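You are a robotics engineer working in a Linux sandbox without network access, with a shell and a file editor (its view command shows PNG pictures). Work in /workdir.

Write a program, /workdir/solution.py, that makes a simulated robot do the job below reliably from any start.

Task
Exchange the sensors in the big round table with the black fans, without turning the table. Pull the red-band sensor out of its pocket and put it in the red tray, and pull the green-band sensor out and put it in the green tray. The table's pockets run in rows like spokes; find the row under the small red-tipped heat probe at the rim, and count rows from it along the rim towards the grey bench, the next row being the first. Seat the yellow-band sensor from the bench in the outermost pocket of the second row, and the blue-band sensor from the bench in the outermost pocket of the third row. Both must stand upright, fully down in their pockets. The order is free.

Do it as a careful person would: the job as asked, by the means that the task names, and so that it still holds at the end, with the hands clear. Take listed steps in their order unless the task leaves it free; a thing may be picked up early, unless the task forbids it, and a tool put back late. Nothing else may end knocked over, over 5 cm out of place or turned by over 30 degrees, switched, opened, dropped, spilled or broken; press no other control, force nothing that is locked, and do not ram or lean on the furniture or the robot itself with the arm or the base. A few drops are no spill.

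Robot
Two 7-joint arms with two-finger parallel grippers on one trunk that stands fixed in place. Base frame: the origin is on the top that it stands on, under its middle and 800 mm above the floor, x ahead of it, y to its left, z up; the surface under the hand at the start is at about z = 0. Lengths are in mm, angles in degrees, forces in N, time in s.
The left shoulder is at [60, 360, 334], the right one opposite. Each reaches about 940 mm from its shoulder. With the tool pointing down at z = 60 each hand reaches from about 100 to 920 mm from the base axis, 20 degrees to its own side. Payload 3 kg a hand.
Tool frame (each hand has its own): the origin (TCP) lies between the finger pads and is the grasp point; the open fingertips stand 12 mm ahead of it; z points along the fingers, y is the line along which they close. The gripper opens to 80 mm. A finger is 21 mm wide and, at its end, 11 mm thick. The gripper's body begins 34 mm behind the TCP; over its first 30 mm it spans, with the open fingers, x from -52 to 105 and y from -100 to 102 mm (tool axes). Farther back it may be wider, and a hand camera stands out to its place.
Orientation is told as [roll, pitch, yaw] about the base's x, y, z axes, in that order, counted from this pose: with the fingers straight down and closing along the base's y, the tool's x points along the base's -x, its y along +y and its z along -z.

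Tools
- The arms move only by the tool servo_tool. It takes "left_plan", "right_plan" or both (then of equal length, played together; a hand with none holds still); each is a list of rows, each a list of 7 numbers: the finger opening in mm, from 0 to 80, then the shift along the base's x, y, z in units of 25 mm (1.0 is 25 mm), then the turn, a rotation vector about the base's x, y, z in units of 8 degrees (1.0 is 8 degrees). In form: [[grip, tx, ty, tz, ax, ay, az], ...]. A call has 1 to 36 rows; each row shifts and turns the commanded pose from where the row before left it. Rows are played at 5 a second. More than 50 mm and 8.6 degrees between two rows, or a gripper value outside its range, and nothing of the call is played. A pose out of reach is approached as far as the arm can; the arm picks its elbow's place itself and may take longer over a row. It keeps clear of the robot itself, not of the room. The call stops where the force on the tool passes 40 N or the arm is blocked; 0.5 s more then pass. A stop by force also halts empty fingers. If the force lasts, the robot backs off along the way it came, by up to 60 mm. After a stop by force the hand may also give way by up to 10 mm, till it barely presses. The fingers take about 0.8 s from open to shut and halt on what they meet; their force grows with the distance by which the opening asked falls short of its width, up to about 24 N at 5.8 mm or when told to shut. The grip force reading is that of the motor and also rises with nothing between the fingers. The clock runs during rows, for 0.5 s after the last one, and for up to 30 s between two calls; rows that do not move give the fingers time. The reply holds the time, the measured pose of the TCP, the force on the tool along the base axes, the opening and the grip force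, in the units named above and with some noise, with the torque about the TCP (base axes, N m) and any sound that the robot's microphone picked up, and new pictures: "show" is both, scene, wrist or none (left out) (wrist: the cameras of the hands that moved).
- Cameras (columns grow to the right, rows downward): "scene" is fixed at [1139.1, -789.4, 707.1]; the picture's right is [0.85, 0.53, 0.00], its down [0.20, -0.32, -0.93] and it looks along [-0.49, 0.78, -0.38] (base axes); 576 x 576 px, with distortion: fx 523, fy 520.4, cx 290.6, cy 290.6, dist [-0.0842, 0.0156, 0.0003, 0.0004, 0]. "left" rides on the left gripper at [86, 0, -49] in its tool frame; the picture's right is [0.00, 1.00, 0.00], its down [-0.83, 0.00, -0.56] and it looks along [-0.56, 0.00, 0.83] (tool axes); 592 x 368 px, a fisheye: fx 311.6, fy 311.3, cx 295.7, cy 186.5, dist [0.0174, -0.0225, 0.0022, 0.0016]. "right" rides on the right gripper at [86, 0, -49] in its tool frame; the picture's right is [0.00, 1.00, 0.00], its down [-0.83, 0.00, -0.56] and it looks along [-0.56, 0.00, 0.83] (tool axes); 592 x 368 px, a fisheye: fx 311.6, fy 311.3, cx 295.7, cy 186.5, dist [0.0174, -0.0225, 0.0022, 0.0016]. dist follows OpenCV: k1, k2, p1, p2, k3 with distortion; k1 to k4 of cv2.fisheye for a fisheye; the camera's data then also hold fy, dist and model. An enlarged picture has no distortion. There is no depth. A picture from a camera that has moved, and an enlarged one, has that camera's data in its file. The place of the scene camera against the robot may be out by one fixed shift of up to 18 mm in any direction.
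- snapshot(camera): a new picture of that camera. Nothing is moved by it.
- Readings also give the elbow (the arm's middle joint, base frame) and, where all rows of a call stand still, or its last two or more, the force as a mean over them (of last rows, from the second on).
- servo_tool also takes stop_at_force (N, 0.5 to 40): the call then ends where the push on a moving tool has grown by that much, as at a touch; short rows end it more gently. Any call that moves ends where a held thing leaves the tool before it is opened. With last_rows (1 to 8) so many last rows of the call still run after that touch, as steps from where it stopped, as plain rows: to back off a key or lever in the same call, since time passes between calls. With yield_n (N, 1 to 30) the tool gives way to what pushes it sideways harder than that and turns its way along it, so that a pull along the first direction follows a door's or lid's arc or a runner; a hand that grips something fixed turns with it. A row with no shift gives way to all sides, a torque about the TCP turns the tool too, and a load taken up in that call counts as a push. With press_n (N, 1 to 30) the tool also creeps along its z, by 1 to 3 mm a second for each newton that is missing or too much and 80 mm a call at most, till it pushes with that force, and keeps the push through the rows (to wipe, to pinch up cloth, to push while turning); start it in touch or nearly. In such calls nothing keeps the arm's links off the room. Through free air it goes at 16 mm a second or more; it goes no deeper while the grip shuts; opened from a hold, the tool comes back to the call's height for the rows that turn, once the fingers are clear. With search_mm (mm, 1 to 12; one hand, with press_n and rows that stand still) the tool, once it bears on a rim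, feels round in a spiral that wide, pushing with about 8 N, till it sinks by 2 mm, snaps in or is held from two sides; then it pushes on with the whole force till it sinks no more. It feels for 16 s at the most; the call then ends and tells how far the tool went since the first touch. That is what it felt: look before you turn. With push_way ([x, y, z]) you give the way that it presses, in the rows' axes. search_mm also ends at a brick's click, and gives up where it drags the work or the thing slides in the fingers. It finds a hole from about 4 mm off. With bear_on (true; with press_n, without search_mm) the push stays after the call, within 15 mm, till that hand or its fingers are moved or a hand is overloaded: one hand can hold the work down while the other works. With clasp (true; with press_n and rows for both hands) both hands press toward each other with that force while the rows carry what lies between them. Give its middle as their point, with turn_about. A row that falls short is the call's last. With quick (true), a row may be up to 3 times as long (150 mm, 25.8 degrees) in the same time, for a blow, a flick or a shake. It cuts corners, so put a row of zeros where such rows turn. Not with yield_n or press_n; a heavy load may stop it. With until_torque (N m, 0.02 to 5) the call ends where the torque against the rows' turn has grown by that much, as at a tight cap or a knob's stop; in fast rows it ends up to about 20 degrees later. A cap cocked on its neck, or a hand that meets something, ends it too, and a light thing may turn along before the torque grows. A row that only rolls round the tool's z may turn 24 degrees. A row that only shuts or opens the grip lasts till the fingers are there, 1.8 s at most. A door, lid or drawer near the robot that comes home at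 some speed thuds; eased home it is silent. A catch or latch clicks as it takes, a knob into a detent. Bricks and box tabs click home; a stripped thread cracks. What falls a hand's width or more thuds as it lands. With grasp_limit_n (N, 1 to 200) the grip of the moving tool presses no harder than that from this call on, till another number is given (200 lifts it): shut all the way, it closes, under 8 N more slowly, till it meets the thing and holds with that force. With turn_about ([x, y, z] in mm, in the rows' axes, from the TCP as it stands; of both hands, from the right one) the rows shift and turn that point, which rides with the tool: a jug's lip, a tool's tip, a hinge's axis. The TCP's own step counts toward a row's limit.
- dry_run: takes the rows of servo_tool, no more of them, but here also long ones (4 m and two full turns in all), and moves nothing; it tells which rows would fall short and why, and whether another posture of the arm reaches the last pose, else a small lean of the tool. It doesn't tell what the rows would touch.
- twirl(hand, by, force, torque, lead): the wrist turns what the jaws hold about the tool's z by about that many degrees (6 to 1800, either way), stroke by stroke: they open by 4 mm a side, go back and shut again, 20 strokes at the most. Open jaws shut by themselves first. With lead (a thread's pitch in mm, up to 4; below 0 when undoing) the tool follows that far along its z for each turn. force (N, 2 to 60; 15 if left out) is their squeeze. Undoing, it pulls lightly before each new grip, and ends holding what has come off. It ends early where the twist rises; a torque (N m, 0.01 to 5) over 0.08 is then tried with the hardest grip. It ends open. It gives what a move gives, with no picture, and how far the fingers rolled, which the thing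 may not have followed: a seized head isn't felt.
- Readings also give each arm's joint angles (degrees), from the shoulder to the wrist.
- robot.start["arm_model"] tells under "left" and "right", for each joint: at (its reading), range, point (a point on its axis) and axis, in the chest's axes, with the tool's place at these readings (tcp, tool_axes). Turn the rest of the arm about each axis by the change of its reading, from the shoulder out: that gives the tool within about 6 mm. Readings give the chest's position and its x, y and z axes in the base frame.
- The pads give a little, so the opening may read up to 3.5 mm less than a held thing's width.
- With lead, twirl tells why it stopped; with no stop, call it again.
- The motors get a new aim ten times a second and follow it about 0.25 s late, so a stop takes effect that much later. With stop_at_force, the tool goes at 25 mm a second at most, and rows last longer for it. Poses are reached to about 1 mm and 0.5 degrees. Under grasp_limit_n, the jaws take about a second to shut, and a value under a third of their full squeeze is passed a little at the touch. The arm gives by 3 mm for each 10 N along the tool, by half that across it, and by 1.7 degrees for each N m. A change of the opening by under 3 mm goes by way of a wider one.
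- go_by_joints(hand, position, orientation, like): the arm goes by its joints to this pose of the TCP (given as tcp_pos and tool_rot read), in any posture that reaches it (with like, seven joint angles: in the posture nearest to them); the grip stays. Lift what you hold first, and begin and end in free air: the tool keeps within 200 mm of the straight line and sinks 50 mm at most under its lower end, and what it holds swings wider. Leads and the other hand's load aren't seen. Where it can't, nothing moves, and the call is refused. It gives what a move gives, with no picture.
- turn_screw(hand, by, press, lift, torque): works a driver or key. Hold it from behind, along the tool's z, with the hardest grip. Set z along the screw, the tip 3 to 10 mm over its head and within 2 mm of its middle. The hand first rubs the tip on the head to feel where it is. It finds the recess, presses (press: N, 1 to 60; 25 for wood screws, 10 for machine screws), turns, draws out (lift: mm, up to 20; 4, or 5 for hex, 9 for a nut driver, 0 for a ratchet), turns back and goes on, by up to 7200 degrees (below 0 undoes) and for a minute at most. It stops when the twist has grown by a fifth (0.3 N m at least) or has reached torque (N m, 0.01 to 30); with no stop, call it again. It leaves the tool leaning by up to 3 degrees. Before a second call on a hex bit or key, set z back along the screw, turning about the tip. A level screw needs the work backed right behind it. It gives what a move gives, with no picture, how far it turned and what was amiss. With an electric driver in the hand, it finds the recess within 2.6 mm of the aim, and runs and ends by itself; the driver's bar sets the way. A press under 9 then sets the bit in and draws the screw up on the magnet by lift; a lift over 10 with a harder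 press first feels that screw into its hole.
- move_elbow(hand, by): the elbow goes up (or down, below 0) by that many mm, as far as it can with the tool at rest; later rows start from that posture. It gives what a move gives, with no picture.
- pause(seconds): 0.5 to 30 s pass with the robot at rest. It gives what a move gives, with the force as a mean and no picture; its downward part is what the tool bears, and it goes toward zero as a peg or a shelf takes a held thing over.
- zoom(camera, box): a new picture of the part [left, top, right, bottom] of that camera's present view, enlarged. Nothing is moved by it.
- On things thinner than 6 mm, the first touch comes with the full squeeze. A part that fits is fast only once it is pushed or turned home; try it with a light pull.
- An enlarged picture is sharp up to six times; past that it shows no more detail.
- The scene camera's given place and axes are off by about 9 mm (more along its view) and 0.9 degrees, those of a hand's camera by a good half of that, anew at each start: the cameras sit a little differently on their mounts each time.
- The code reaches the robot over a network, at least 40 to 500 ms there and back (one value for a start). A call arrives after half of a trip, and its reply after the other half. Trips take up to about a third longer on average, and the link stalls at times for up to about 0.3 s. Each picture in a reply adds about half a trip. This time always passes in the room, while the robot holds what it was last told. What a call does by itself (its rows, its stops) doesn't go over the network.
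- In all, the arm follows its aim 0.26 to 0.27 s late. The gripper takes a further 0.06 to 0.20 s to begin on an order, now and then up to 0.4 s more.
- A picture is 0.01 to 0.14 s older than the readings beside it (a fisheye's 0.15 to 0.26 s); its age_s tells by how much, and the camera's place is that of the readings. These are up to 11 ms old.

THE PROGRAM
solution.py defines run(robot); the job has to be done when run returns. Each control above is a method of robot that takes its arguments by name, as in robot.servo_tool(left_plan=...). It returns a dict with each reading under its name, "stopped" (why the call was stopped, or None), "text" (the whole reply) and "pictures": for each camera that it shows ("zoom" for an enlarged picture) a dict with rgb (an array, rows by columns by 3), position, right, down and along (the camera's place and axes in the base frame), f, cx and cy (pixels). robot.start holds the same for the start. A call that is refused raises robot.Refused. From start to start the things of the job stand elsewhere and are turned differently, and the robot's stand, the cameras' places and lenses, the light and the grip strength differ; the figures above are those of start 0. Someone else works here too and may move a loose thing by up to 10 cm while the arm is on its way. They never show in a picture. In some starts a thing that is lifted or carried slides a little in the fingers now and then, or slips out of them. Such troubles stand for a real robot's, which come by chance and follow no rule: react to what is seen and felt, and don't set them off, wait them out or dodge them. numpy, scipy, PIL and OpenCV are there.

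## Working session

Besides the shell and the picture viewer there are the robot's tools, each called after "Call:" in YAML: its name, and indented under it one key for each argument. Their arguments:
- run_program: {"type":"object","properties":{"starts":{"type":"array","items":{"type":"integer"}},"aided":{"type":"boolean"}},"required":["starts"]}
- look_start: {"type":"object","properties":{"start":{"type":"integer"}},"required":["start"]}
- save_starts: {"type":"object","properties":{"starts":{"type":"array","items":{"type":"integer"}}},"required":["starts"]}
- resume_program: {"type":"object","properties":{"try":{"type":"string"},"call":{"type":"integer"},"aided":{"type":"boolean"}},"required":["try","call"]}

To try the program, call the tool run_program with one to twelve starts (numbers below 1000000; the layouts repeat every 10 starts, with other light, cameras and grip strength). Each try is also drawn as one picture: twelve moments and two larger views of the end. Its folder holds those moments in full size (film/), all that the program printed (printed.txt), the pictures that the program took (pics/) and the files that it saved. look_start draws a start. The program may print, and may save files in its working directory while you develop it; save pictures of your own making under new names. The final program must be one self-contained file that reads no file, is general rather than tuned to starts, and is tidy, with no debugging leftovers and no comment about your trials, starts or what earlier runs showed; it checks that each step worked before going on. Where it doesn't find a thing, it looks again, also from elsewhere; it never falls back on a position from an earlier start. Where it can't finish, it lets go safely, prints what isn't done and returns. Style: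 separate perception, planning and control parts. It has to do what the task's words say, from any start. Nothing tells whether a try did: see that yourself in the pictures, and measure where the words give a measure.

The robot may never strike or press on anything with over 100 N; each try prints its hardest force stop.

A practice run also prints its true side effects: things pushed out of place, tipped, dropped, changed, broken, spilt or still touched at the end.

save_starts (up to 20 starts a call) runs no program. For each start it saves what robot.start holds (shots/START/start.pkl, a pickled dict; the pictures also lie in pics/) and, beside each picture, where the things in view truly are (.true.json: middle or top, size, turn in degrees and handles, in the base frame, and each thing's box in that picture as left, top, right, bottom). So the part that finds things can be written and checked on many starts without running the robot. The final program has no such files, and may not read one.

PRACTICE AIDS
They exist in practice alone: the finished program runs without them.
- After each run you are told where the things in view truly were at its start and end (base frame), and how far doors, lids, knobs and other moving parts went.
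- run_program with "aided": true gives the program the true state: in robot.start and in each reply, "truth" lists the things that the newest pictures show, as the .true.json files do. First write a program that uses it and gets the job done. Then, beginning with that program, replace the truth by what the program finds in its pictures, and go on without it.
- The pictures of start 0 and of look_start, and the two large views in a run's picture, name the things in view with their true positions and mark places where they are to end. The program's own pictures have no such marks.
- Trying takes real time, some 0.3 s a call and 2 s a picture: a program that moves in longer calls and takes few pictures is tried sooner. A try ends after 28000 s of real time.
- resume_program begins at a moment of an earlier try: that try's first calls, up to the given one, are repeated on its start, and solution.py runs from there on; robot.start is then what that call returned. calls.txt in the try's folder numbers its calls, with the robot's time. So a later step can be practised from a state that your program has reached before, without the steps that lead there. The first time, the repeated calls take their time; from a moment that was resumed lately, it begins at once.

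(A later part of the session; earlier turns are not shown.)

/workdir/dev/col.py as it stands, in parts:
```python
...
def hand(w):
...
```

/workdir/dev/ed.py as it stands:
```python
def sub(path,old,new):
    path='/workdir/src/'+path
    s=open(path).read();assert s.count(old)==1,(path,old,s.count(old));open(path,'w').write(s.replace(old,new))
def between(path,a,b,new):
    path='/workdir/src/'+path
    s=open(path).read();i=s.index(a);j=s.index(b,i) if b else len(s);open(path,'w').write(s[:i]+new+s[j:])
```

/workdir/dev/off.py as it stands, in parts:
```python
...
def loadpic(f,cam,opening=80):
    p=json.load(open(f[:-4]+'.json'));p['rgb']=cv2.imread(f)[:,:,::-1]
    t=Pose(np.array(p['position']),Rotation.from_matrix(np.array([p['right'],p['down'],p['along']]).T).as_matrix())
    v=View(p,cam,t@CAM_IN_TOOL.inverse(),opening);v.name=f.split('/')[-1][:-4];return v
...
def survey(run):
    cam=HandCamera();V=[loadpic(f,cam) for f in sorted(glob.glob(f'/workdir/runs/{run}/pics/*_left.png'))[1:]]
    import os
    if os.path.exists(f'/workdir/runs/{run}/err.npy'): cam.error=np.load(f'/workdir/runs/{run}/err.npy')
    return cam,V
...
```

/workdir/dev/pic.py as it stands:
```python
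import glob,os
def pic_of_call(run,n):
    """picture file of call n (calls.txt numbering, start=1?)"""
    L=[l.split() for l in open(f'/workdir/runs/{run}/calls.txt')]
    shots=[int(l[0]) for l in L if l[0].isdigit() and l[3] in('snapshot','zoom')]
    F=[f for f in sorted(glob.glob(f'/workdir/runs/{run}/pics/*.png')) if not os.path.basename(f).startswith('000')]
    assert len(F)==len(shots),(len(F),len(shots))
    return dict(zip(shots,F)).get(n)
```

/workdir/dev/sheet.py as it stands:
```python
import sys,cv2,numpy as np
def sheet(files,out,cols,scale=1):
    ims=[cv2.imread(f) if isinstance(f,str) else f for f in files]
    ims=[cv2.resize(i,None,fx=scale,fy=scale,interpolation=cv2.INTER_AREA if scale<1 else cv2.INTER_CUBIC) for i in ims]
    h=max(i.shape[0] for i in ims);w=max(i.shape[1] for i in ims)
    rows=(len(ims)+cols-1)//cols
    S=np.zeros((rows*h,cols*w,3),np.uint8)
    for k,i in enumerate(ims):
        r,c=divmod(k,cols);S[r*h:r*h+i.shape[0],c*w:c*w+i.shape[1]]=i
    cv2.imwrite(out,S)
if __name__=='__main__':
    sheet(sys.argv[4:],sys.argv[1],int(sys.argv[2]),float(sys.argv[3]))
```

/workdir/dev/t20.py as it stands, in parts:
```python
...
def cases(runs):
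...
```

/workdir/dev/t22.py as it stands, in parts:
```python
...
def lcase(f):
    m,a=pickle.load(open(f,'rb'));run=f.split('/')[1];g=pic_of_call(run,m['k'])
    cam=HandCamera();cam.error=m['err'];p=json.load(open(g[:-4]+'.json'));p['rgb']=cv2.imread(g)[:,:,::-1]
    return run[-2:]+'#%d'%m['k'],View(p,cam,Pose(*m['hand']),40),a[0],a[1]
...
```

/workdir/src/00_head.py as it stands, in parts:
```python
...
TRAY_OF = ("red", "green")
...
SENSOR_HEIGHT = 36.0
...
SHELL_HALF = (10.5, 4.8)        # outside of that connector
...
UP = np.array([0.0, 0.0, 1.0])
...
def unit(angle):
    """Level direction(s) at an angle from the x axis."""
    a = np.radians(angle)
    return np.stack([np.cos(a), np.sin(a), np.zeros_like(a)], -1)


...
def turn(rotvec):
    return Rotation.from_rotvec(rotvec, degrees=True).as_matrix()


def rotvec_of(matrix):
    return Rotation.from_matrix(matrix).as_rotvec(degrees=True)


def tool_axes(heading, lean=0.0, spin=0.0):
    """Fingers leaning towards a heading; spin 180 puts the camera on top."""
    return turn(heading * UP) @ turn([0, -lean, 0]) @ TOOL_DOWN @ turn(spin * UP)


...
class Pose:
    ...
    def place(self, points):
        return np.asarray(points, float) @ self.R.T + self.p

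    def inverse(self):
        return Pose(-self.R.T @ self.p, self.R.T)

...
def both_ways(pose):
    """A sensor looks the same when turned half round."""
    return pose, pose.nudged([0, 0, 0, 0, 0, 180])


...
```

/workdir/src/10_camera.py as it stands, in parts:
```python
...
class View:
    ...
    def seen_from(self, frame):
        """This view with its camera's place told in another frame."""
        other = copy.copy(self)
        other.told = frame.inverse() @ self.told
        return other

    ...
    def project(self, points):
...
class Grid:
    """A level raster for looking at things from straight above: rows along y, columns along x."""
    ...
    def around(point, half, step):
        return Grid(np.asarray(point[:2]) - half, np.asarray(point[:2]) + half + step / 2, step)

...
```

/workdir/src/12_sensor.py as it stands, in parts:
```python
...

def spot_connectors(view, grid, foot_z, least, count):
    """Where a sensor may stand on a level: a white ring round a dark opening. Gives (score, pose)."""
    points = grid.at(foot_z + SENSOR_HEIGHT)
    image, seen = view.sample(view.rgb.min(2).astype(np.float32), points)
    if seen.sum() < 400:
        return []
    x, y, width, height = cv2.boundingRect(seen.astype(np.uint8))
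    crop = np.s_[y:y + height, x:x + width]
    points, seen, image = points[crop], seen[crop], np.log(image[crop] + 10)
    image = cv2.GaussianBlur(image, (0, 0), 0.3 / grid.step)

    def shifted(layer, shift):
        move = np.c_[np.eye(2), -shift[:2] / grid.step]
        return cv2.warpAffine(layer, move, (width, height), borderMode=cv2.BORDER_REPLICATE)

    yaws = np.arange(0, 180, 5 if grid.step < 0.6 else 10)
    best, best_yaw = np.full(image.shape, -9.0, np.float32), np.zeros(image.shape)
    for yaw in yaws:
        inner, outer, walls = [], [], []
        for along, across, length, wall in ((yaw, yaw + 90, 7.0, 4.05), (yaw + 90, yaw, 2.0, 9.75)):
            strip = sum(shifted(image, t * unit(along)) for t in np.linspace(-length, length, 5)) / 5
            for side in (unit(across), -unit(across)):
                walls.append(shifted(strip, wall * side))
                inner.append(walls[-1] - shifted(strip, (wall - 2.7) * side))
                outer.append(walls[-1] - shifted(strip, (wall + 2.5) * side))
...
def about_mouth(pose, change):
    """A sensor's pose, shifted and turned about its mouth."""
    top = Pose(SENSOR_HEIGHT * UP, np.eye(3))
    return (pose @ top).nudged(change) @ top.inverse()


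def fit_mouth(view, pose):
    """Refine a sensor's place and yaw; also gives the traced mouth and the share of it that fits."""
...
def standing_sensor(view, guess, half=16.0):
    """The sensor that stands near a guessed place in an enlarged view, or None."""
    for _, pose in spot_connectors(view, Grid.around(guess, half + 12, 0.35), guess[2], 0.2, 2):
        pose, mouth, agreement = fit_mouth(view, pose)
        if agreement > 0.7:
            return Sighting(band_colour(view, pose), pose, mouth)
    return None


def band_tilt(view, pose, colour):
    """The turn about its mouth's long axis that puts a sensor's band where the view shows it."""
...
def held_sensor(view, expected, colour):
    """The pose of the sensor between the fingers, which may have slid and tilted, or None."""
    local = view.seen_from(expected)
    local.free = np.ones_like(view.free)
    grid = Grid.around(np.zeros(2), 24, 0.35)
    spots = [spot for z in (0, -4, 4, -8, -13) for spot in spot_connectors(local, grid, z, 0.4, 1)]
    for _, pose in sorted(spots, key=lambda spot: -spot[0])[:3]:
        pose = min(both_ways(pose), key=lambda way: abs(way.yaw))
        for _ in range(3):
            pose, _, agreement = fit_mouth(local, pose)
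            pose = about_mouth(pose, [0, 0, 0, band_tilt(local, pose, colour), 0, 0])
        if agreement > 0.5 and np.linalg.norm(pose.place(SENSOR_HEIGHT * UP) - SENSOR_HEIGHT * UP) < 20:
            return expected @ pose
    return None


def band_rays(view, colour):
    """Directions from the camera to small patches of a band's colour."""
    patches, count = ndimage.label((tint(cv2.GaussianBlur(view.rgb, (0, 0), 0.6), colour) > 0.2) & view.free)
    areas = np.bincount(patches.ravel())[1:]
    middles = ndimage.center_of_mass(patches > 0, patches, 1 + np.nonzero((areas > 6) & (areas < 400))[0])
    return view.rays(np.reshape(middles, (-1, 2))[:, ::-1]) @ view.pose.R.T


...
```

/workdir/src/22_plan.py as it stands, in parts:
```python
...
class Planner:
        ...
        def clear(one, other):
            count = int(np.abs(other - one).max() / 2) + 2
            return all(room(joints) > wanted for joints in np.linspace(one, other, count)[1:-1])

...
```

View /workdir/dev/a.png

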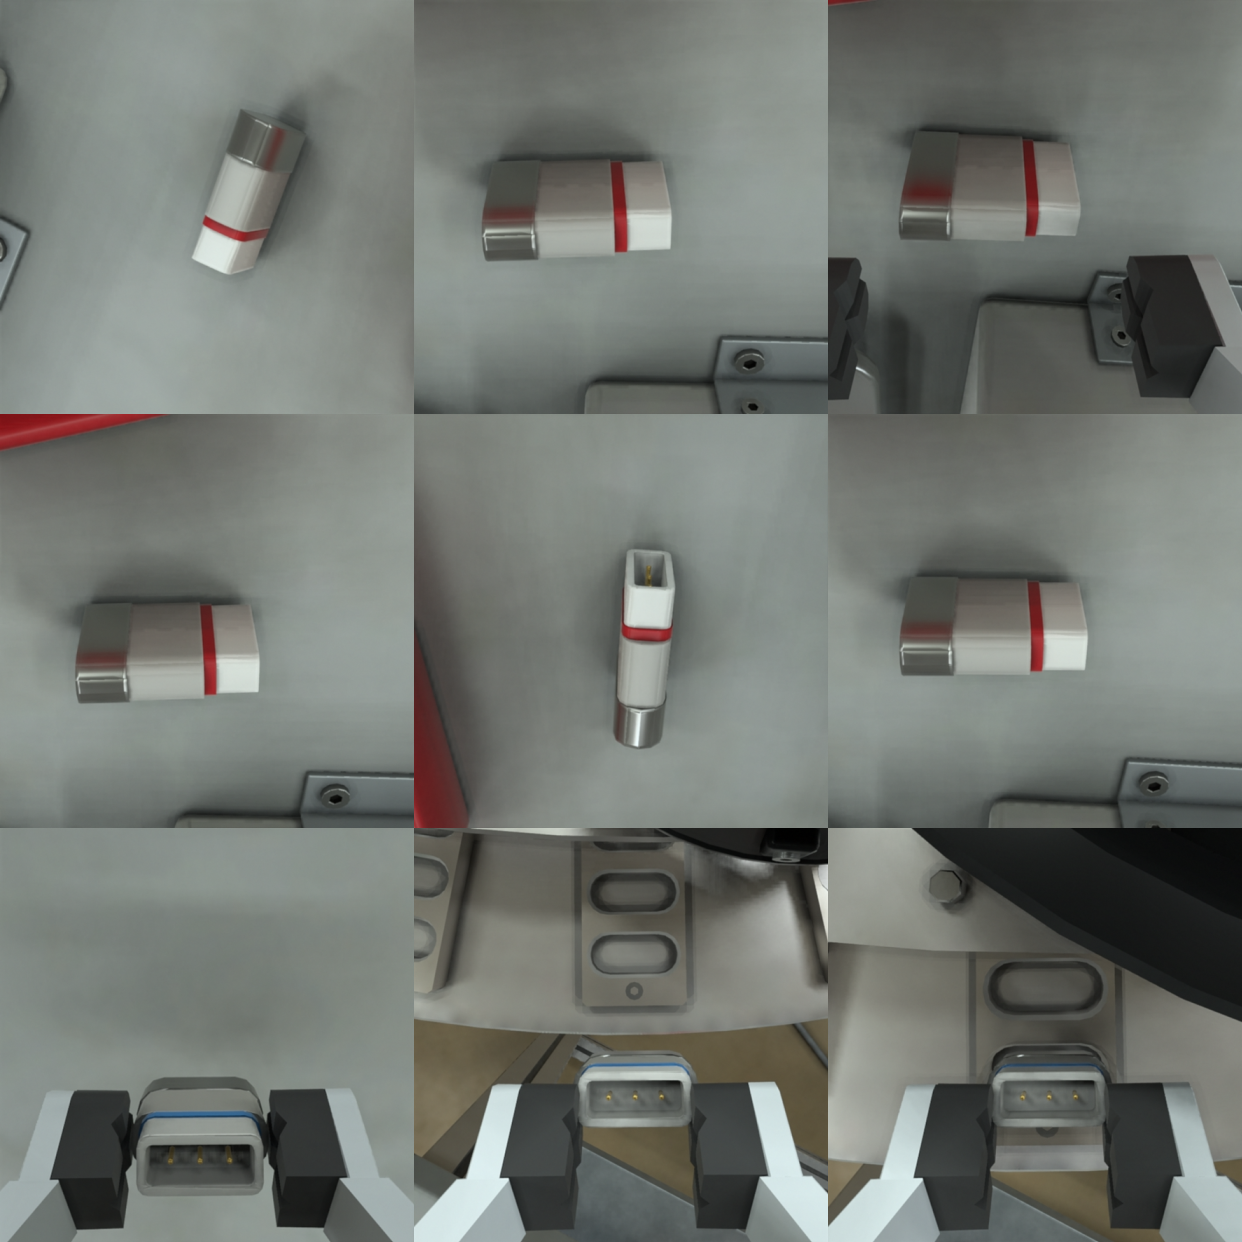

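```bash
cd /workdir && python - <<'EOF'
import glob,re,numpy as np
for f in sorted(glob.glob('runs/01[0-3]_*/log.txt')+glob.glob('runs/009*/log.txt')):
    out=[];cur=None
    for l in open(f):
        m=re.search(r'close (\w+) True w([\d.]+) .* l(\d+) load \[(.*?)\]',l)
        if m: cur=[m[1],int(m[3]),np.array(m[4].split(),float),[]];out.append(cur)
        m=re.search(r'load (True|False) \[(.*?)\] \[.*?\] w([\d.]+)',l)
        if m and cur: cur[3].append('%.0f'%np.linalg.norm((np.array(m[2].split(),float)-cur[2])[[0,2]]) if m[1]=='True' else 'F(%s)'%m[3])
        if 'held thing left' in l and cur: cur[3].append('OUT@'+re.search(r' at (\[.*?\])',l)[1])
    print(f[5:16],' | '.join(f"{c[0][0]}{c[1]}:{','.join(c[3][:7])}" for c in out if c[3]))
EOF
cat > dev/t34.py <<'EOF'
from off import *
from pic import pic_of_call
run='013_start53';cam,_=survey(run)
for n in (330,333,338,343):
    v=loadpic(pic_of_call(run,n),cam,20)
    load=Pose(np.array([-20.8,-1.2,28.4]),turn([0.2,2.4,-0.3])@tool_axes(90,40,180).T)
    expected=v.hand@load
    local=v.seen_from(expected);local.free=np.ones_like(v.free)
    grid = Grid.around(np.zeros(2), 24, 0.35)
    for z in (0,-4,4,-8,-13,-18):
        for sc,pose in spot_connectors(local,grid,z,0.1,1):
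            pose = min(both_ways(pose), key=lambda way: abs(way.yaw));p0=pose
            for _ in range(3):
                pose, _, agreement = fit_mouth(local, pose)
                pose = about_mouth(pose, [0, 0, 0, band_tilt(local, pose, 'blue'), 0, 0])
            print(n,z,round(sc,2),p0.p,p0.yaw,'->',pose.place(36*UP)-36*UP,round(pose.tilt,1),round(agreement,2))
EOF
OMP_NUM_THREADS=1 python dev/t34.py
```

```text
009_start20 r60:2,2 | g45:1,6,10 | b40:1,2,2,3 | y40:F(26.6),12,12,11
009_start25 r60:1,0 | g45:1,3 | y40:1,0,1,1 | b30:0,1,1,1
010_start31 r50:1,2 | g45:0,F(26.8) | y40:0,1,1,F(27.1) | b40:3,1,1,1
010_start32 r65:1
010_start33 r55:1,F(25.5) | g45:1,2 | y40:1,4,2,4 | b40:OUT@[568.1 493.5  91. ]
010_start34 r60:F(26.3),F(26.0) | g45:1,F(27.0) | y40:1
010_start36 r65:1,2 | g45:2,2 | y30:0,0,F(26.9),0,0,F(26.9),0
010_start37 r55:2,F(25.4) | g45:1,2 | y40:1,1,1,F(26.8) | b40:1,0,0,0
010_start38 r50:1,2 | g40:1,18,F(27.1) | b40:1,1,1,1 | y40:F(26.9),2,1,2
010_start39 r50:F(10.1),F(9.8) | g45:1,2 | b40:1,4,3,3 | y40:F(26.4),OUT@[506.2 295.3  93.4]
011_start41 b0:OUT@[605.1 230.1 107.2] | y20:OUT@[580.5 344.6  87.1] | b40:1,6,6,6
011_start42 b40:1,2,2,2
011_start44 y25:1,2,3,2,2,2,2 | b40:2,1,1,1
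011_start46 y5:1,3,6 | y20:2,3,2,2 | b40:1,2,2,2
012_start51 y25:1,1,1,1 | b40:1,1,5,1
012_start52 b40:1,3,3,3
012_start54 b40:1,0,1,0
012_start56 y25:4,4,3,3 | b40:2,1,1,1
013_start52 b40:0,2,2,2
013_start53 r55:OUT@[485.  203.2 111.8] | b40:4,F(20.2),F(20.2),F(20.2),F(20.2),F(20.2),F(20.2)
013_start58 b35:3,2,2,F(26.8) | y25:1,1,1,1
330 0 0.3 [ 2.25 14.85  0.  ] -50.000000000000014 -> [  3.87  10.81 -11.95] 5.1 0.32
330 -4 0.32 [ 2.6  13.45 -4.  ] -50.000000000000014 -> [ 3.87 13.21 -4.87] 8.5 0.29
330 4 0.27 [4.7 7.5 4. ] 85.0 -> [4.92 9.04 6.06] 2.0 0.45
330 -8 0.31 [ 3.3  12.05 -8.  ] -54.99999999999999 -> [  4.8   10.48 -13.65] 5.0 0.27
330 -13 0.31 [  1.2   6.1 -13. ] -5.000000000000008 -> [  1.1    6.36 -12.01] 7.1 1.0
330 -18 0.32 [  1.2   4.7 -18. ] -10.000000000000002 -> [  1.1    6.36 -12.01] 7.1 1.0
333 0 0.25 [1.55 7.15 0.  ] 35.0 -> [1.66 7.9  2.36] 16.9 0.29
333 -4 0.27 [ 1.9   6.45 -4.  ] 35.0 -> [ 1.62  6.28 -6.28] 18.5 0.34
333 4 0.17 [ 1.55 14.85  4.  ] -40.00000000000002 -> [ 0.93 14.38  2.8 ] 15.7 0.45
333 -8 0.26 [ 1.9  4.7 -8. ] 35.0 -> [ 1.62  6.3  -6.21] 18.5 0.34
333 -13 0.22 [  2.6    2.95 -13.  ] 35.0 -> [ 2.75  4.57 -6.28] 16.8 0.29
333 -18 0.26 [  4.35   1.2  -18.  ] 59.99999999999999 -> [  4.09  -1.81 -26.46] 12.1 0.18
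338 0 0.24 [ 1.2 14.5  0. ] 40.0 -> [ 1.71 14.94  2.8 ] 14.5 0.39
338 -4 0.24 [ 1.2  13.45 -4.  ] 40.0 -> [ 1.71 14.93  2.77] 14.5 0.39
338 4 0.24 [ 1.55 15.9   4.  ] 40.0 -> [ 1.93 14.65  1.97] 14.9 0.26
338 -8 0.29 [ 0.85  7.85 -8.  ] -10.000000000000002 -> [  1.09   6.45 -11.97] 8.2 1.0
338 -13 0.31 [  1.2   6.1 -13. ] -5.000000000000008 -> [  1.09   6.45 -11.97] 8.2 1.0
338 -18 0.31 [  1.2   4.7 -18. ] -10.000000000000002 -> [  1.09   6.45 -11.97] 8.2 1.0
343 0 0.31 [ 1.55 14.5   0.  ] -45.00000000000002 -> [ 1.55 16.35  4.84] 12.2 0.32
343 -4 0.34 [ 2.25 13.45 -4.  ] -50.000000000000014 -> [ 1.64 16.72  5.85] 12.0 0.37
343 4 0.29 [4.7 7.5 4. ] 85.0 -> [4.93 8.91 5.92] 2.0 0.45
343 -8 0.32 [ 2.6  12.05 -8.  ] -50.000000000000014 -> [ 1.8  14.23  0.03] 14.2 0.29
343 -13 0.33 [  1.2   6.1 -13. ] -5.000000000000008 -> [  1.1    6.45 -11.99] 8.3 1.0
343 -18 0.32 [  1.2   4.7 -18. ] -10.000000000000002 -> [  1.1    6.45 -11.99] 8.3 1.0
```

```bash
cd /workdir && cat dev/t21.py; echo ------; cat dev/t22.py; echo -----; cat dev/t23.py; ls runs/*/lying_sensor_*.pkl | wc -l; cat src/16_bench.py
```

```text
exec(open('dev/t20.py').read().split("if __name__")[0])
runs=[d.split('/')[1] for d in sorted(glob.glob('runs/009*')+glob.glob('runs/010*'))]
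for name,ok,colour,v,exp in cases(runs):
    p=held_sensor(v,exp,colour)
    d=p and exp.inverse()@p
    if ok!='True' or p is None or np.abs(d.p).max()>3 or name=='38#109': print(name,ok,colour,d and (d.p.round(1),rotvec_of(d.R).round(1)))
for run in runs:
    cam=HandCamera();cam.error=np.load(f'runs/{run}/err.npy');L=open(f'runs/{run}/log.txt').readlines()
    for c in TRAY_OF:
        i=[i for i,l in enumerate(L) if f' tray {c}' in l]
        if not i: continue
        x=nums(L[i[-1]].split(c)[1]);tray=Pose.upright(x[:3],x[3]);n=int([l for l in L[i[-1]:] if ' release ' in l][0].split()[0][1:])
        out=[]
        for k in(n+4,int(L[i[-1]].split()[0][1:])):
            f=pic_of_call(run,k);p=json.load(open(f[:-4]+'.json'));p['rgb']=cv2.imread(f)[:,:,::-1];v=loadpic(f,cam,38)
            out.append(tray_holds(v,tray,c))
        print(run[-2:],c,out,end='; ')
------
exec(open('dev/off.py').read())
from pic import pic_of_call
def lcase(f):
    m,a=pickle.load(open(f,'rb'));run=f.split('/')[1];g=pic_of_call(run,m['k'])
    cam=HandCamera();cam.error=m['err'];p=json.load(open(g[:-4]+'.json'));p['rgb']=cv2.imread(g)[:,:,::-1]
    return run[-2:]+'#%d'%m['k'],View(p,cam,Pose(*m['hand']),40),a[0],a[1]
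if __name__=='__main__':
    F=[]
    for f in sorted(glob.glob(f'runs/{sys.argv[1]}*/lying*.pkl')):
        n,v,b,c=lcase(f);p=lying_sensor(v,b,c);im=v.rgb[:,:,::-1].copy()
        if p:
            L=Lying(abs(p.R[2,1])>.7);im=draw(v,(p@L.sensor.inverse()).place(L.edges),(255,0,255),im,2)
        im=cv2.resize(im,(216,216),interpolation=cv2.INTER_AREA);cv2.putText(im,n,(3,15),0,.5,(0,255,255));F.append(im)
    sheet(F,'dev/a.png',7)
-----
exec(open('dev/t22.py').read().split('if __name')[0])
for f in sorted(glob.glob(f'runs/{sys.argv[1]}*/lying*.pkl')):
    n,v,b,c=lcase(f);t=time.time();r=[Lying(k).fit(v,b,c) for k in(True,False)];p=max(r,key=lambda a:a[0])[1]
    print(n,b.round(),[round(x[0],2) for x in r],p and (support_of(p).round(1),round(bearing(p.R[:,2]),1)),round(time.time()-t,1))
394


def find_tray(view, colour):
    """The pose of the tray of a colour, from its outline in a wide view, or None."""
    mask = (tint(cv2.GaussianBlur(view.rgb, (0, 0), 0.8), colour) > 0.2) & view.free
    mask = cv2.morphologyEx(mask.astype(np.uint8), cv2.MORPH_CLOSE, np.ones((3, 3), np.uint8))
    clear = ndimage.binary_erosion(view.free, iterations=3)
    for contour in sorted(cv2.findContours(mask, cv2.RETR_EXTERNAL, cv2.CHAIN_APPROX_NONE)[0], key=len)[:-4:-1]:
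        hull = cv2.convexHull(contour)
        pixels = np.array([pixel for pixel in contour[::2, 0]
                           if clear[pixel[1], pixel[0]] and cv2.pointPolygonTest(hull, pixel.tolist(), True) < 2.5])
        if len(pixels) < 40:
            continue
        rays = np.array([view.on_level(pixels, z) for z in np.linspace(0, TRAY_HEIGHT, 7)])
        if view.steepness(rays[-1]).min() < 0.45 or np.ptp(rays[-1], axis=0).max() > 200:
            continue

        def misses(x):
            local = Pose.upright([x[0], x[1], 0], x[2]).inverse().place(rays)
            return rounded_box_distance(local[..., :2], TRAY_HALF - 0.5, 5.0).min(0)

        middle, _, angle = cv2.minAreaRect(rays[3, :, :2].astype(np.float32))
        fit = min((least_squares(misses, [*middle, angle + extra], loss="soft_l1") for extra in (0, 90)),
                  key=lambda result: result.cost)
        near = np.abs(fit.fun) < 3
        sectors = np.unique(bearing(rays[3, near] - [*fit.x[:2], 0]) // 20)
        if near.mean() > 0.85 and len(sectors) >= 13:
            return Pose.upright([*fit.x[:2], 0], fit.x[2])
    return None


def tray_holds(view, tray, colour):
    """Whether an enlarged view shows a thing as large as a sensor inside a tray."""
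    local = view.seen_from(tray)
    points = Grid(6 - TRAY_HALF, TRAY_HALF - 6, 1.0).at(10)
    rgb, seen = local.sample(cv2.GaussianBlur(view.rgb, (0, 0), 1.5), points)
    at_rim = local.on_level(local.project(points), TRAY_HEIGHT)
    seen &= (np.abs(at_rim[..., :2]) < TRAY_HALF - 6).all(-1)
    other = seen & (tint(rgb, colour) < 0.1) & (rgb.mean(-1) > 1.2 * np.median(rgb.mean(-1)))
    return bool(60 < other.sum() < 0.6 * seen.sum())


def level_agreement(views, points):
    """How well the patterns of several views agree on a level raster."""
    total, squares, count = np.zeros((3, *points.shape[:2]), np.float32)
    for view in views:
        patch, seen = view.sample(np.log(cv2.GaussianBlur(view.grey, (0, 0), 0.8) + 20), points)
        seen = ndimage.minimum_filter(seen & (view.steepness(points) > 0.6), 7)
        patch -= cv2.blur(patch, (5, 5))
        patch *= seen / np.sqrt(cv2.blur(patch ** 2, (5, 5)) + 0.015 ** 2)
        total, squares, count = total + patch, squares + patch ** 2, count + seen
    return cv2.blur((total ** 2 - squares) / (count * (count - 1) + 3) * (count > 2), (5, 5))


def fixture_heights(views, grid):
    """Heights of what is taller than the loose things, from the levels at which the views agree."""
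    levels = np.arange(0, 150, 6.0)
    agreement = np.array([level_agreement(views, grid.at(z)) for z in levels])
    level, row, column = np.nonzero(agreement > 0.3)
    points, strength = np.c_[grid.xy[row, column], levels[level]], agreement[level, row, column]
    votes = np.zeros(len(points))
    for view in views:
        seen = view.sees(points) & (view.steepness(points) > 0.6)
        pixels = tuple((view.project(points[seen]) // 3).astype(int).T)
        best_on_ray = np.zeros(view.size // 3 + 1)
        np.maximum.at(best_on_ray, pixels, strength[seen])
        votes[seen] += np.where(strength[seen] > best_on_ray[pixels] - 0.03, 1, -1)
    heights = np.zeros(grid.xy.shape[:2])
    np.maximum.at(heights, (row[votes > 0], column[votes > 0]), levels[level[votes > 0]])
    tall = heights > SENSOR_HEIGHT + 8
    clusters, count = ndimage.label(ndimage.maximum_filter(tall, 7))
    tall &= np.r_[0, ndimage.sum_labels(tall, clusters, np.arange(count) + 1)][clusters] > 80
    return ndimage.grey_dilation(ndimage.grey_closing(ndimage.grey_opening(heights * tall, 2), 25), 3)
```

```bash
cd /workdir && cat dev/t20.py; grep -n "def find_pocket" -A45 src/14_table.py
```

```text
exec(open('dev/off.py').read())
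from pic import pic_of_call
import re,os
def nums(s): return [float(x) for x in re.findall(r'-?\d+\.?\d*',s)]
def cases(runs):
    for run in runs:
        cam=HandCamera();cam.error=np.load(f'runs/{run}/err.npy')
        for l in open(f'runs/{run}/log.txt'):
            m=re.match(r'#\d+ t\d+ close (\w+) True w(\S+) h(\S+) l(\S+)',l)
            if m: colour,w,lean=m[1],float(m[2]),float(m[4]);side=90 if w>15 else 0
            m=re.match(r'  #(\d+) load (\w+) \[(.*?)\] \[(.*?)\] w(\S+)',l)
            if m:
                f=pic_of_call(run,int(m[1]));k=int(os.path.basename(f)[:3])
                wide=[g for g in sorted(glob.glob(f'runs/{run}/pics/*_left.png')) if int(os.path.basename(g)[:3])<k][-1]
                hand=loadpic(wide,cam).hand
                p=json.load(open(f[:-4]+'.json'));p['rgb']=cv2.imread(f)[:,:,::-1]
                v=View(p,cam,hand,float(m[5]));ax=tool_axes(side,lean,180)
                yield run[-2:]+'#'+m[1],m[2],colour,v,hand@Pose(np.array([0,0,28.])-4*ax[:,2],ax).inverse()
if __name__=='__main__':
  runs=[d.split('/')[1] for d in sorted(glob.glob('runs/009*')+glob.glob('runs/010*'))]
  for name,ok,colour,v,exp in cases(runs):
    if ok=='True' and name!='38#109':continue
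    local=v.seen_from(exp)
    spots=[s for z in(0,-4,4,-8,-13) for s in spot_connectors(local,Grid.around(np.zeros(2),30,.35),z,-.5,1)]
    out=[]
    for sc,pose in sorted(spots,key=lambda s:-s[0])[:2]:
        pose=min(both_ways(pose),key=lambda w:abs(w.yaw));pose,_,a=fit_mouth(local,pose,[6,6,8,0,0,10]);out.append((round(sc,2),pose.p.round(1),round(a,2),band_tilt(local,pose,colour)))
    print(name,colour,out)
109:def find_pocket(view, expected):
110-    """The seat in a pocket near the expected one in an enlarged view, or None."""
111-    grid = Grid.around(expected.p, 42, 0.15)
112-    top = expected.p + POCKET_DEPTH * UP
113-    field, outline = edge_field([view], grid, top[2], 0.2, 0.08), bar_outline(2)
114-
115-    def score(trials):
116-        return outline.match(field, grid, top[:2] + trials[:, :2], expected.yaw - 90 + trials[:, 2], trials[:, 3])
117-
118-    shifts = np.arange(-5, 5.1, 0.33)
119-    trials = np.array(list(itertools.product(shifts, shifts, (-1, 0, 1), np.arange(0.97, 1.04, 0.02))))
120-    best, fit = climb(score, trials[score(trials).argmax()], [0.15, 0.15, 0.4, 0.006], 3)
121-    top = view.pose.p + (top + [*best[:2], 0] - view.pose.p) / best[3]
122-    return Pose.upright(top - POCKET_DEPTH * UP, expected.yaw + best[2]) if fit > 0.35 else None
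```

```bash
cd /workdir && python - <<'EOF'
import sys;sys.path.insert(0,'dev')
from ed import *
sub('12_sensor.py','def spot_connectors(view, grid, foot_z, least, count):','def spot_connectors(view, grid, foot_z, least, count, yaws=range(0, 180, 10)):')
sub('12_sensor.py','    yaws = np.arange(0, 180, 5 if grid.step < 0.6 else 10)\n','')
sub('12_sensor.py','guess[2], 0.2, 2):','guess[2], 0.2, 2, range(0, 180, 5)):')
between('12_sensor.py','    spots = [spot for z in (0, -4, 4, -8, -13)','def band_rays','''    spots = [spot for z in range(4, -21, -4) for spot in spot_connectors(local, grid, z, 0.12, 1, range(-15, 16, 5))]
    best, best_agreement = None, 0.55
    for _, pose in sorted(spots, key=lambda spot: -spot[0]):
        for _ in range(3):
            pose, _, agreement = fit_mouth(local, pose)
            pose = about_mouth(pose, [0, 0, 0, band_tilt(local, pose, colour), 0, 0])
        slide = pose.place(SENSOR_HEIGHT * UP) - SENSOR_HEIGHT * UP
        if agreement > best_agreement and np.linalg.norm(slide) < 26:
            best, best_agreement = expected @ pose, agreement
        if best_agreement > 0.85:
            break
    return best


''')
EOF
cat > dev/t35.py <<'EOF'
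exec(open('dev/t20.py').read().split("if __name__")[0])
runs=[d.split('/')[1] for d in sys.argv[1:]]
for name,ok,colour,v,exp in cases(runs):
    if colour in TRAY_OF and ok=='True': continue
    t=time.time();p=held_sensor(v,exp,colour)
    d=p and exp.inverse()@p
    if ok!='True' or p is None or np.abs(d.p).max()>3.5: print(name,ok,colour,d and (d.p.round(1),rotvec_of(d.R).round(1)),round(time.time()-t,1))
EOF
(OMP_NUM_THREADS=1 python dev/t35.py runs/009* runs/010* > /tmp/a.txt & OMP_NUM_THREADS=1 python dev/t35.py runs/012* runs/013* >/tmp/b.txt; wait); cat /tmp/a.txt /tmp/b.txt
```

```text
20#209 False yellow (array([ 3.5, -2.9, -3.8]), array([-18.9,  -3.5,   0.9])) 1.7
20#214 True yellow (array([ -0.2,   3.4, -14.2]), array([-4.1, -0. , -0.1])) 1.5
20#217 True yellow (array([ -0.4,   2.8, -12.8]), array([-6. ,  0. , -0.5])) 0.6
20#221 True yellow (array([ -0.5,   2.9, -12.7]), array([-5.8,  0. , -0.5])) 0.8
31#114 False green (array([-0.1,  3.5,  2.1]), array([ 4.7, -0. , -1. ])) 2.4
31#150 False yellow (array([19.1, -4.5, 13.7]), array([-19.7,  -3.4,  17.8])) 2.8
33#73 False red (array([ 1.5, -2.7, -0.1]), array([-2.7, -0.6, 23.8])) 2.2
34#77 False red (array([ 0.2, -0.5,  1.3]), array([-0.7, -0.1, 13.1])) 0.8
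34#81 False red (array([ 0.2, -0.7,  1.3]), array([-0.7, -0.1, 13.2])) 0.7
34#107 False green (array([-0. ,  0.8, -0.1]), array([ 1.5,  0. , -0. ])) 0.7
36#141 False yellow (array([  6.1, -38.6,  -8.9]), array([-33.7,   0.2,  10.3])) 2.0
36#152 False yellow None 2.7
36#163 False yellow (array([  8.3, -43.7,  -4.6]), array([-43. ,  -2.5,  11. ])) 1.8
36#174 False yellow (array([  6.2, -39.2,   0.2]), array([-41.9,  -0.3,  11. ])) 1.5
36#185 False yellow None 0.9
37#125 False red (array([-0.4, -0.5,  0.7]), array([ 0.6,  0.1, 15.8])) 1.8
37#187 False yellow None 0.3
38#113 False green (array([ 0.2, -1.4, -0.7]), array([ 1.1, -0. , -0.1])) 0.9
38#171 False yellow (array([ 0.1,  0.5, -0.9]), array([0.4, 0. , 0. ])) 1.9
39#82 False red (array([0.5, 0.2, 0. ]), array([ 0.6, -0. , -0.1])) 0.8
39#86 False red (array([ 4. , -0.3, -3.9]), array([0.6, 0. , 3.1])) 2.5
39#141 True blue (array([ 0.3, -0.5, -3.7]), array([-0.1,  0. , -0.5])) 1.0
39#144 True blue (array([ 0.3, -0.7, -3.6]), array([-0.4,  0. , -0.5])) 0.9
39#148 True blue (array([ 0.3, -0.6, -3.6]), array([-0.5,  0. , -0.5])) 0.9
39#170 False yellow (array([-0.6, -2.3,  3.1]), array([-2.6,  0. , -0.8])) 1.6
51#265 True yellow (array([  0.1, -10.4,   4.6]), array([-40.4,   0.2,  -0.4])) 0.8
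51#272 True yellow (array([  0.2, -10.5,   4.5]), array([-40.6,   0.1,  -0.4])) 0.8
51#275 True yellow (array([  0.2, -10.3,   4.5]), array([-40.3,   0. ,  -0.4])) 0.9
51#280 True yellow (array([  0.2, -10.3,   4.7]), array([-40.4,   0.1,  -0.3])) 0.8
51#309 True blue (array([-0.6, -0.1,  4.6]), array([-1.3, -0. ,  0.1])) 2.0
56#184 True yellow (array([  2.8, -10. ,   0.9]), array([-39.2,  -4.7,   0.2])) 0.5
56#189 True yellow (array([  0.1, -10.4,   1.2]), array([-40.4,  -0. ,  -0. ])) 0.5
56#192 True yellow (array([ -0.1, -10.4,   1.4]), array([-40.5,   0. ,  -0. ])) 0.9
56#196 True yellow (array([  0.1, -10.4,   1.6]), array([-40.6,   0. ,  -0.1])) 0.9
53#324 True blue (array([-0.1,  0.3, -4.1]), array([2.5, 0. , 0.4])) 2.3
53#330 False blue (array([ -0.1,   2.2, -15.7]), array([-4.7, -0. ,  0.2])) 1.0
53#333 False blue (array([  0.2,   1.6, -15.8]), array([-5.6, -0.5,  0.1])) 1.0
53#338 False blue (array([ -0.1,   1.6, -15.7]), array([-5.8, -0. , -0.2])) 0.8
53#343 False blue (array([ -0.1,   1.5, -15.6]), array([-5.9, -0. , -0.2])) 0.7
53#346 False blue (array([ -0.1,   1.1, -15.8]), array([-6.3, -0.1,  0.3])) 1.0
53#351 False blue (array([ -0.1,   1.4, -15.6]), array([-6.1, -0. ,  0. ])) 0.9
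53#356 False blue (array([ -0.1,   1.4, -15.6]), array([-6.1, -0. , -0.1])) 0.5
53#359 False blue (array([  0. ,   1.2, -16. ]), array([-6.4, -0.4,  0.5])) 0.7
53#364 False blue (array([ -0.2,   1.1, -15.6]), array([-6.6, -0. , -0.2])) 0.7
53#369 False blue (array([ -0.2,   1.1, -15.5]), array([-6.6, -0. , -0.2])) 0.8
53#372 False blue None 1.0
58#200 False blue (array([ -1.2, -23.2,  -7.9]), array([-27.7,  -0.1,   0.2])) 2.4
58#228 True yellow (array([ -0.2, -10.2,   3.6]), array([-39.2,   0.1,  -1.1])) 0.6
58#233 True yellow (array([ -0.3, -10.3,   4. ]), array([-39.9,   0.5,  -0.9])) 0.6
58#236 True yellow (array([ -0.3, -10.3,   4.2]), array([-39.9,   0.3,  -0.6])) 0.5
58#241 True yellow (array([ -0.2, -10.3,   4.2]), array([-40.1,   0.3,  -0.6])) 0.6
```

```bash
cd /workdir && cat > dev/t35.py <<'EOF'
exec(open('dev/t20.py').read().split("if __name__")[0])
runs=[d.split('/')[1] for d in sys.argv[1:]]
_fm=fit_mouth;A=[]
def fit_mouth(*a):
    r=_fm(*a);A.append(r[2]);return r
for name,ok,colour,v,exp in cases(runs):
    if colour in TRAY_OF: continue
    A.clear();t=time.time();p=held_sensor(v,exp,colour)
    d=p and exp.inverse()@p;a=max(A[2::3],default=0)
    if a<0.86 or p is None: print(name,ok,colour,round(a,2),d and ((d.place(36*UP)-36*UP).round(1),rotvec_of(d.R).round(1)),round(time.time()-t,1))
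EOF
(OMP_NUM_THREADS=1 python dev/t35.py runs/009* runs/010* > /tmp/a.txt & OMP_NUM_THREADS=1 python dev/t35.py runs/012* runs/013* >/tmp/b.txt; wait); cat /tmp/a.txt /tmp/b.txt
python - <<'EOF'
import sys;sys.path.insert(0,'dev')
from pic import pic_of_call
from sheet import sheet
sheet([pic_of_call(r,n) for r,n in (('009_start20',209),('010_start31',150),('010_start36',141),('010_start37',187),('010_start38',171),('010_start39',170),('013_start53',372),('013_start58',200))],'dev/a.png',4,0.5)
EOF
```

```text
20#209 False yellow 0.84 (array([ 1.2,  8.7, -5.8]), array([-18.9,  -3.5,   0.9])) 1.1
20#214 True yellow 0.76 (array([ -0.2,   6. , -14.3]), array([-4.1, -0. , -0.1])) 1.1
25#181 True blue 0.86 (array([-0.2,  0.3,  0.9]), array([-0.2,  0. , -0.1])) 0.8
31#150 False yellow 0.61 (array([15.1,  7.1, 11.5]), array([-19.7,  -3.4,  17.8])) 1.5
31#173 True blue 0.74 (array([ 0.1,  0.9, -1.1]), array([0.1, 0. , 0.2])) 1.5
36#141 False yellow 0.59 (array([  4.4, -18.7, -15. ]), array([-33.7,   0.2,  10.3])) 1.9
36#152 False yellow 0.53 None 2.5
36#163 False yellow 0.66 (array([  4.5, -19.5, -14.2]), array([-43. ,  -2.5,  11. ])) 1.2
36#174 False yellow 0.59 (array([  3.6, -15.4,  -9. ]), array([-41.9,  -0.3,  11. ])) 1.2
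36#185 False yellow 0.44 None 1.4
37#187 False yellow 0 None 0.3
38#171 False yellow 0.69 (array([ 0.1,  0.2, -0.9]), array([0.4, 0. , 0. ])) 1.1
39#170 False yellow 0.69 (array([-0.5, -0.6,  3.1]), array([-2.6,  0. , -0.8])) 1.6
51#309 True blue 0.83 (array([-0.6,  0.7,  4.6]), array([-1.3, -0. ,  0.1])) 1.1
52#179 True blue 0.83 (array([ 0.3,  1.8, -0.7]), array([0.4, 0. , 0.1])) 1.1
54#280 True blue 0.67 (array([ 0.2, -0.3, -1.4]), array([0.7, 0. , 0.3])) 1.4
56#216 True blue 0.86 (array([ 0. , -0. , -1.8]), array([0.4, 0. , 0.1])) 0.5
52#242 True blue 0.76 (array([0.4, 0.3, 0.2]), array([0.3, 0. , 0.4])) 1.6
53#324 True blue 0.74 (array([-0.1, -1.3, -4.1]), array([2.5, 0. , 0.4])) 2.2
53#372 False blue 0.41 None 1.1
58#200 False blue 0.75 (array([ -1.3,  -6.5, -12.1]), array([-27.7,  -0.1,   0.2])) 1.6
```

View /workdir/dev/a.png

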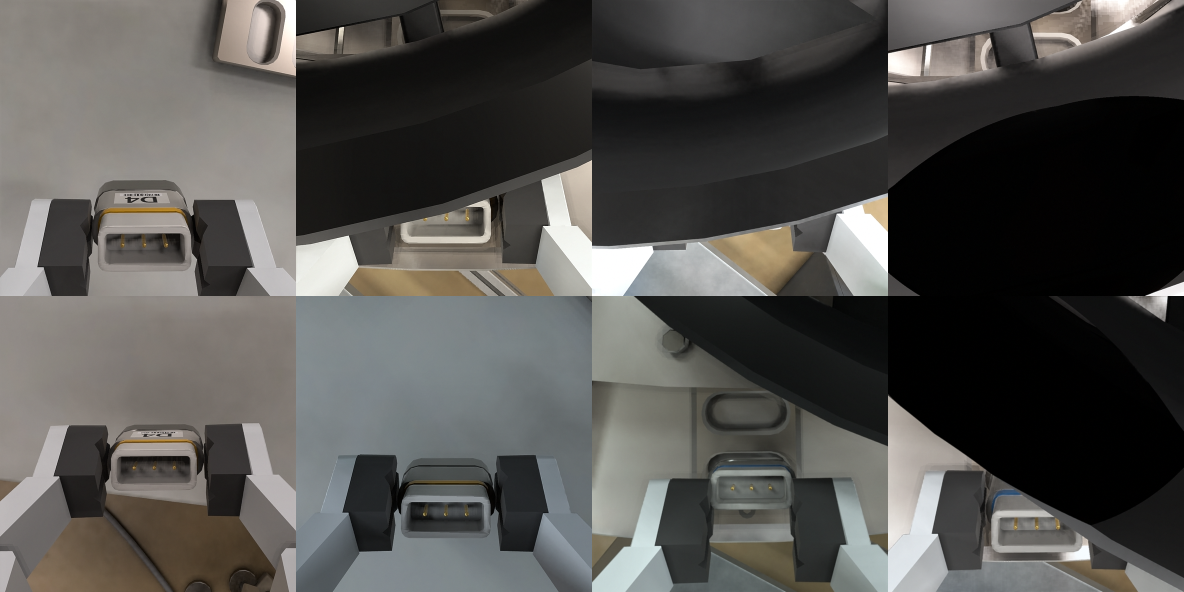

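```bash
cd /workdir && cat > dev/t36.py <<'EOF'
exec(open('dev/t22.py').read().split('if __name')[0])
PARTS=((0,9.5,(12.0,5.0),4),(9.5,25.0,(13.0,5.2),4),(25.0,27.8,(11.0,5.1),6),(27.8,36,SHELL_HALF,10))
def ring(half,p,n=48):
    half=np.r_[half,1];o=unit(np.arange(0,360,360/n))*half
    return o/((o/half)**p).sum(1,keepdims=True)**(1/p)
F=[]
for f,mid,yaw,face in (('013_start53/lying_sensor_137',[471.3,124,14],4,0),('013_start53/lying_sensor_127',[471.3,124,14],4,0),('012_start52/lying_sensor_164',[400.7,42.3,5.5],-93,1),('012_start52/lying_sensor_249',[400.7,42.3,5.5],-93,1)):
    n,v,b,c=lcase(f'runs/{f}.pkl')
    R=turn(yaw*UP)@turn([0,90,0])@turn([0,0,90*face]);P=Pose(np.array(mid)-18*R[:,2],R)
    m=v.project(np.array(mid)).astype(int);k=3
    im=cv2.resize(v.rgb[:,:,::-1],None,fx=k,fy=k,interpolation=cv2.INTER_CUBIC)
    for z0,z1,h,p in PARTS:
        for z in(z0,z1):
            for q in v.project(P.place(ring(h,p)+z*UP)): cv2.circle(im,(int((q[0]+.5)*k),int((q[1]+.5)*k)),2,(255,0,255),-1)
    im=np.pad(im,((300,300),(300,300),(0,0)));F.append(cv2.resize(im[m[1]*k-200:m[1]*k+800,m[0]*k-200:m[0]*k+800],(600,600),interpolation=cv2.INTER_AREA))
sheet(F,'dev/a.png',2)
EOF
OMP_NUM_THREADS=1 python dev/t36.py
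```

```text
(no output)
```

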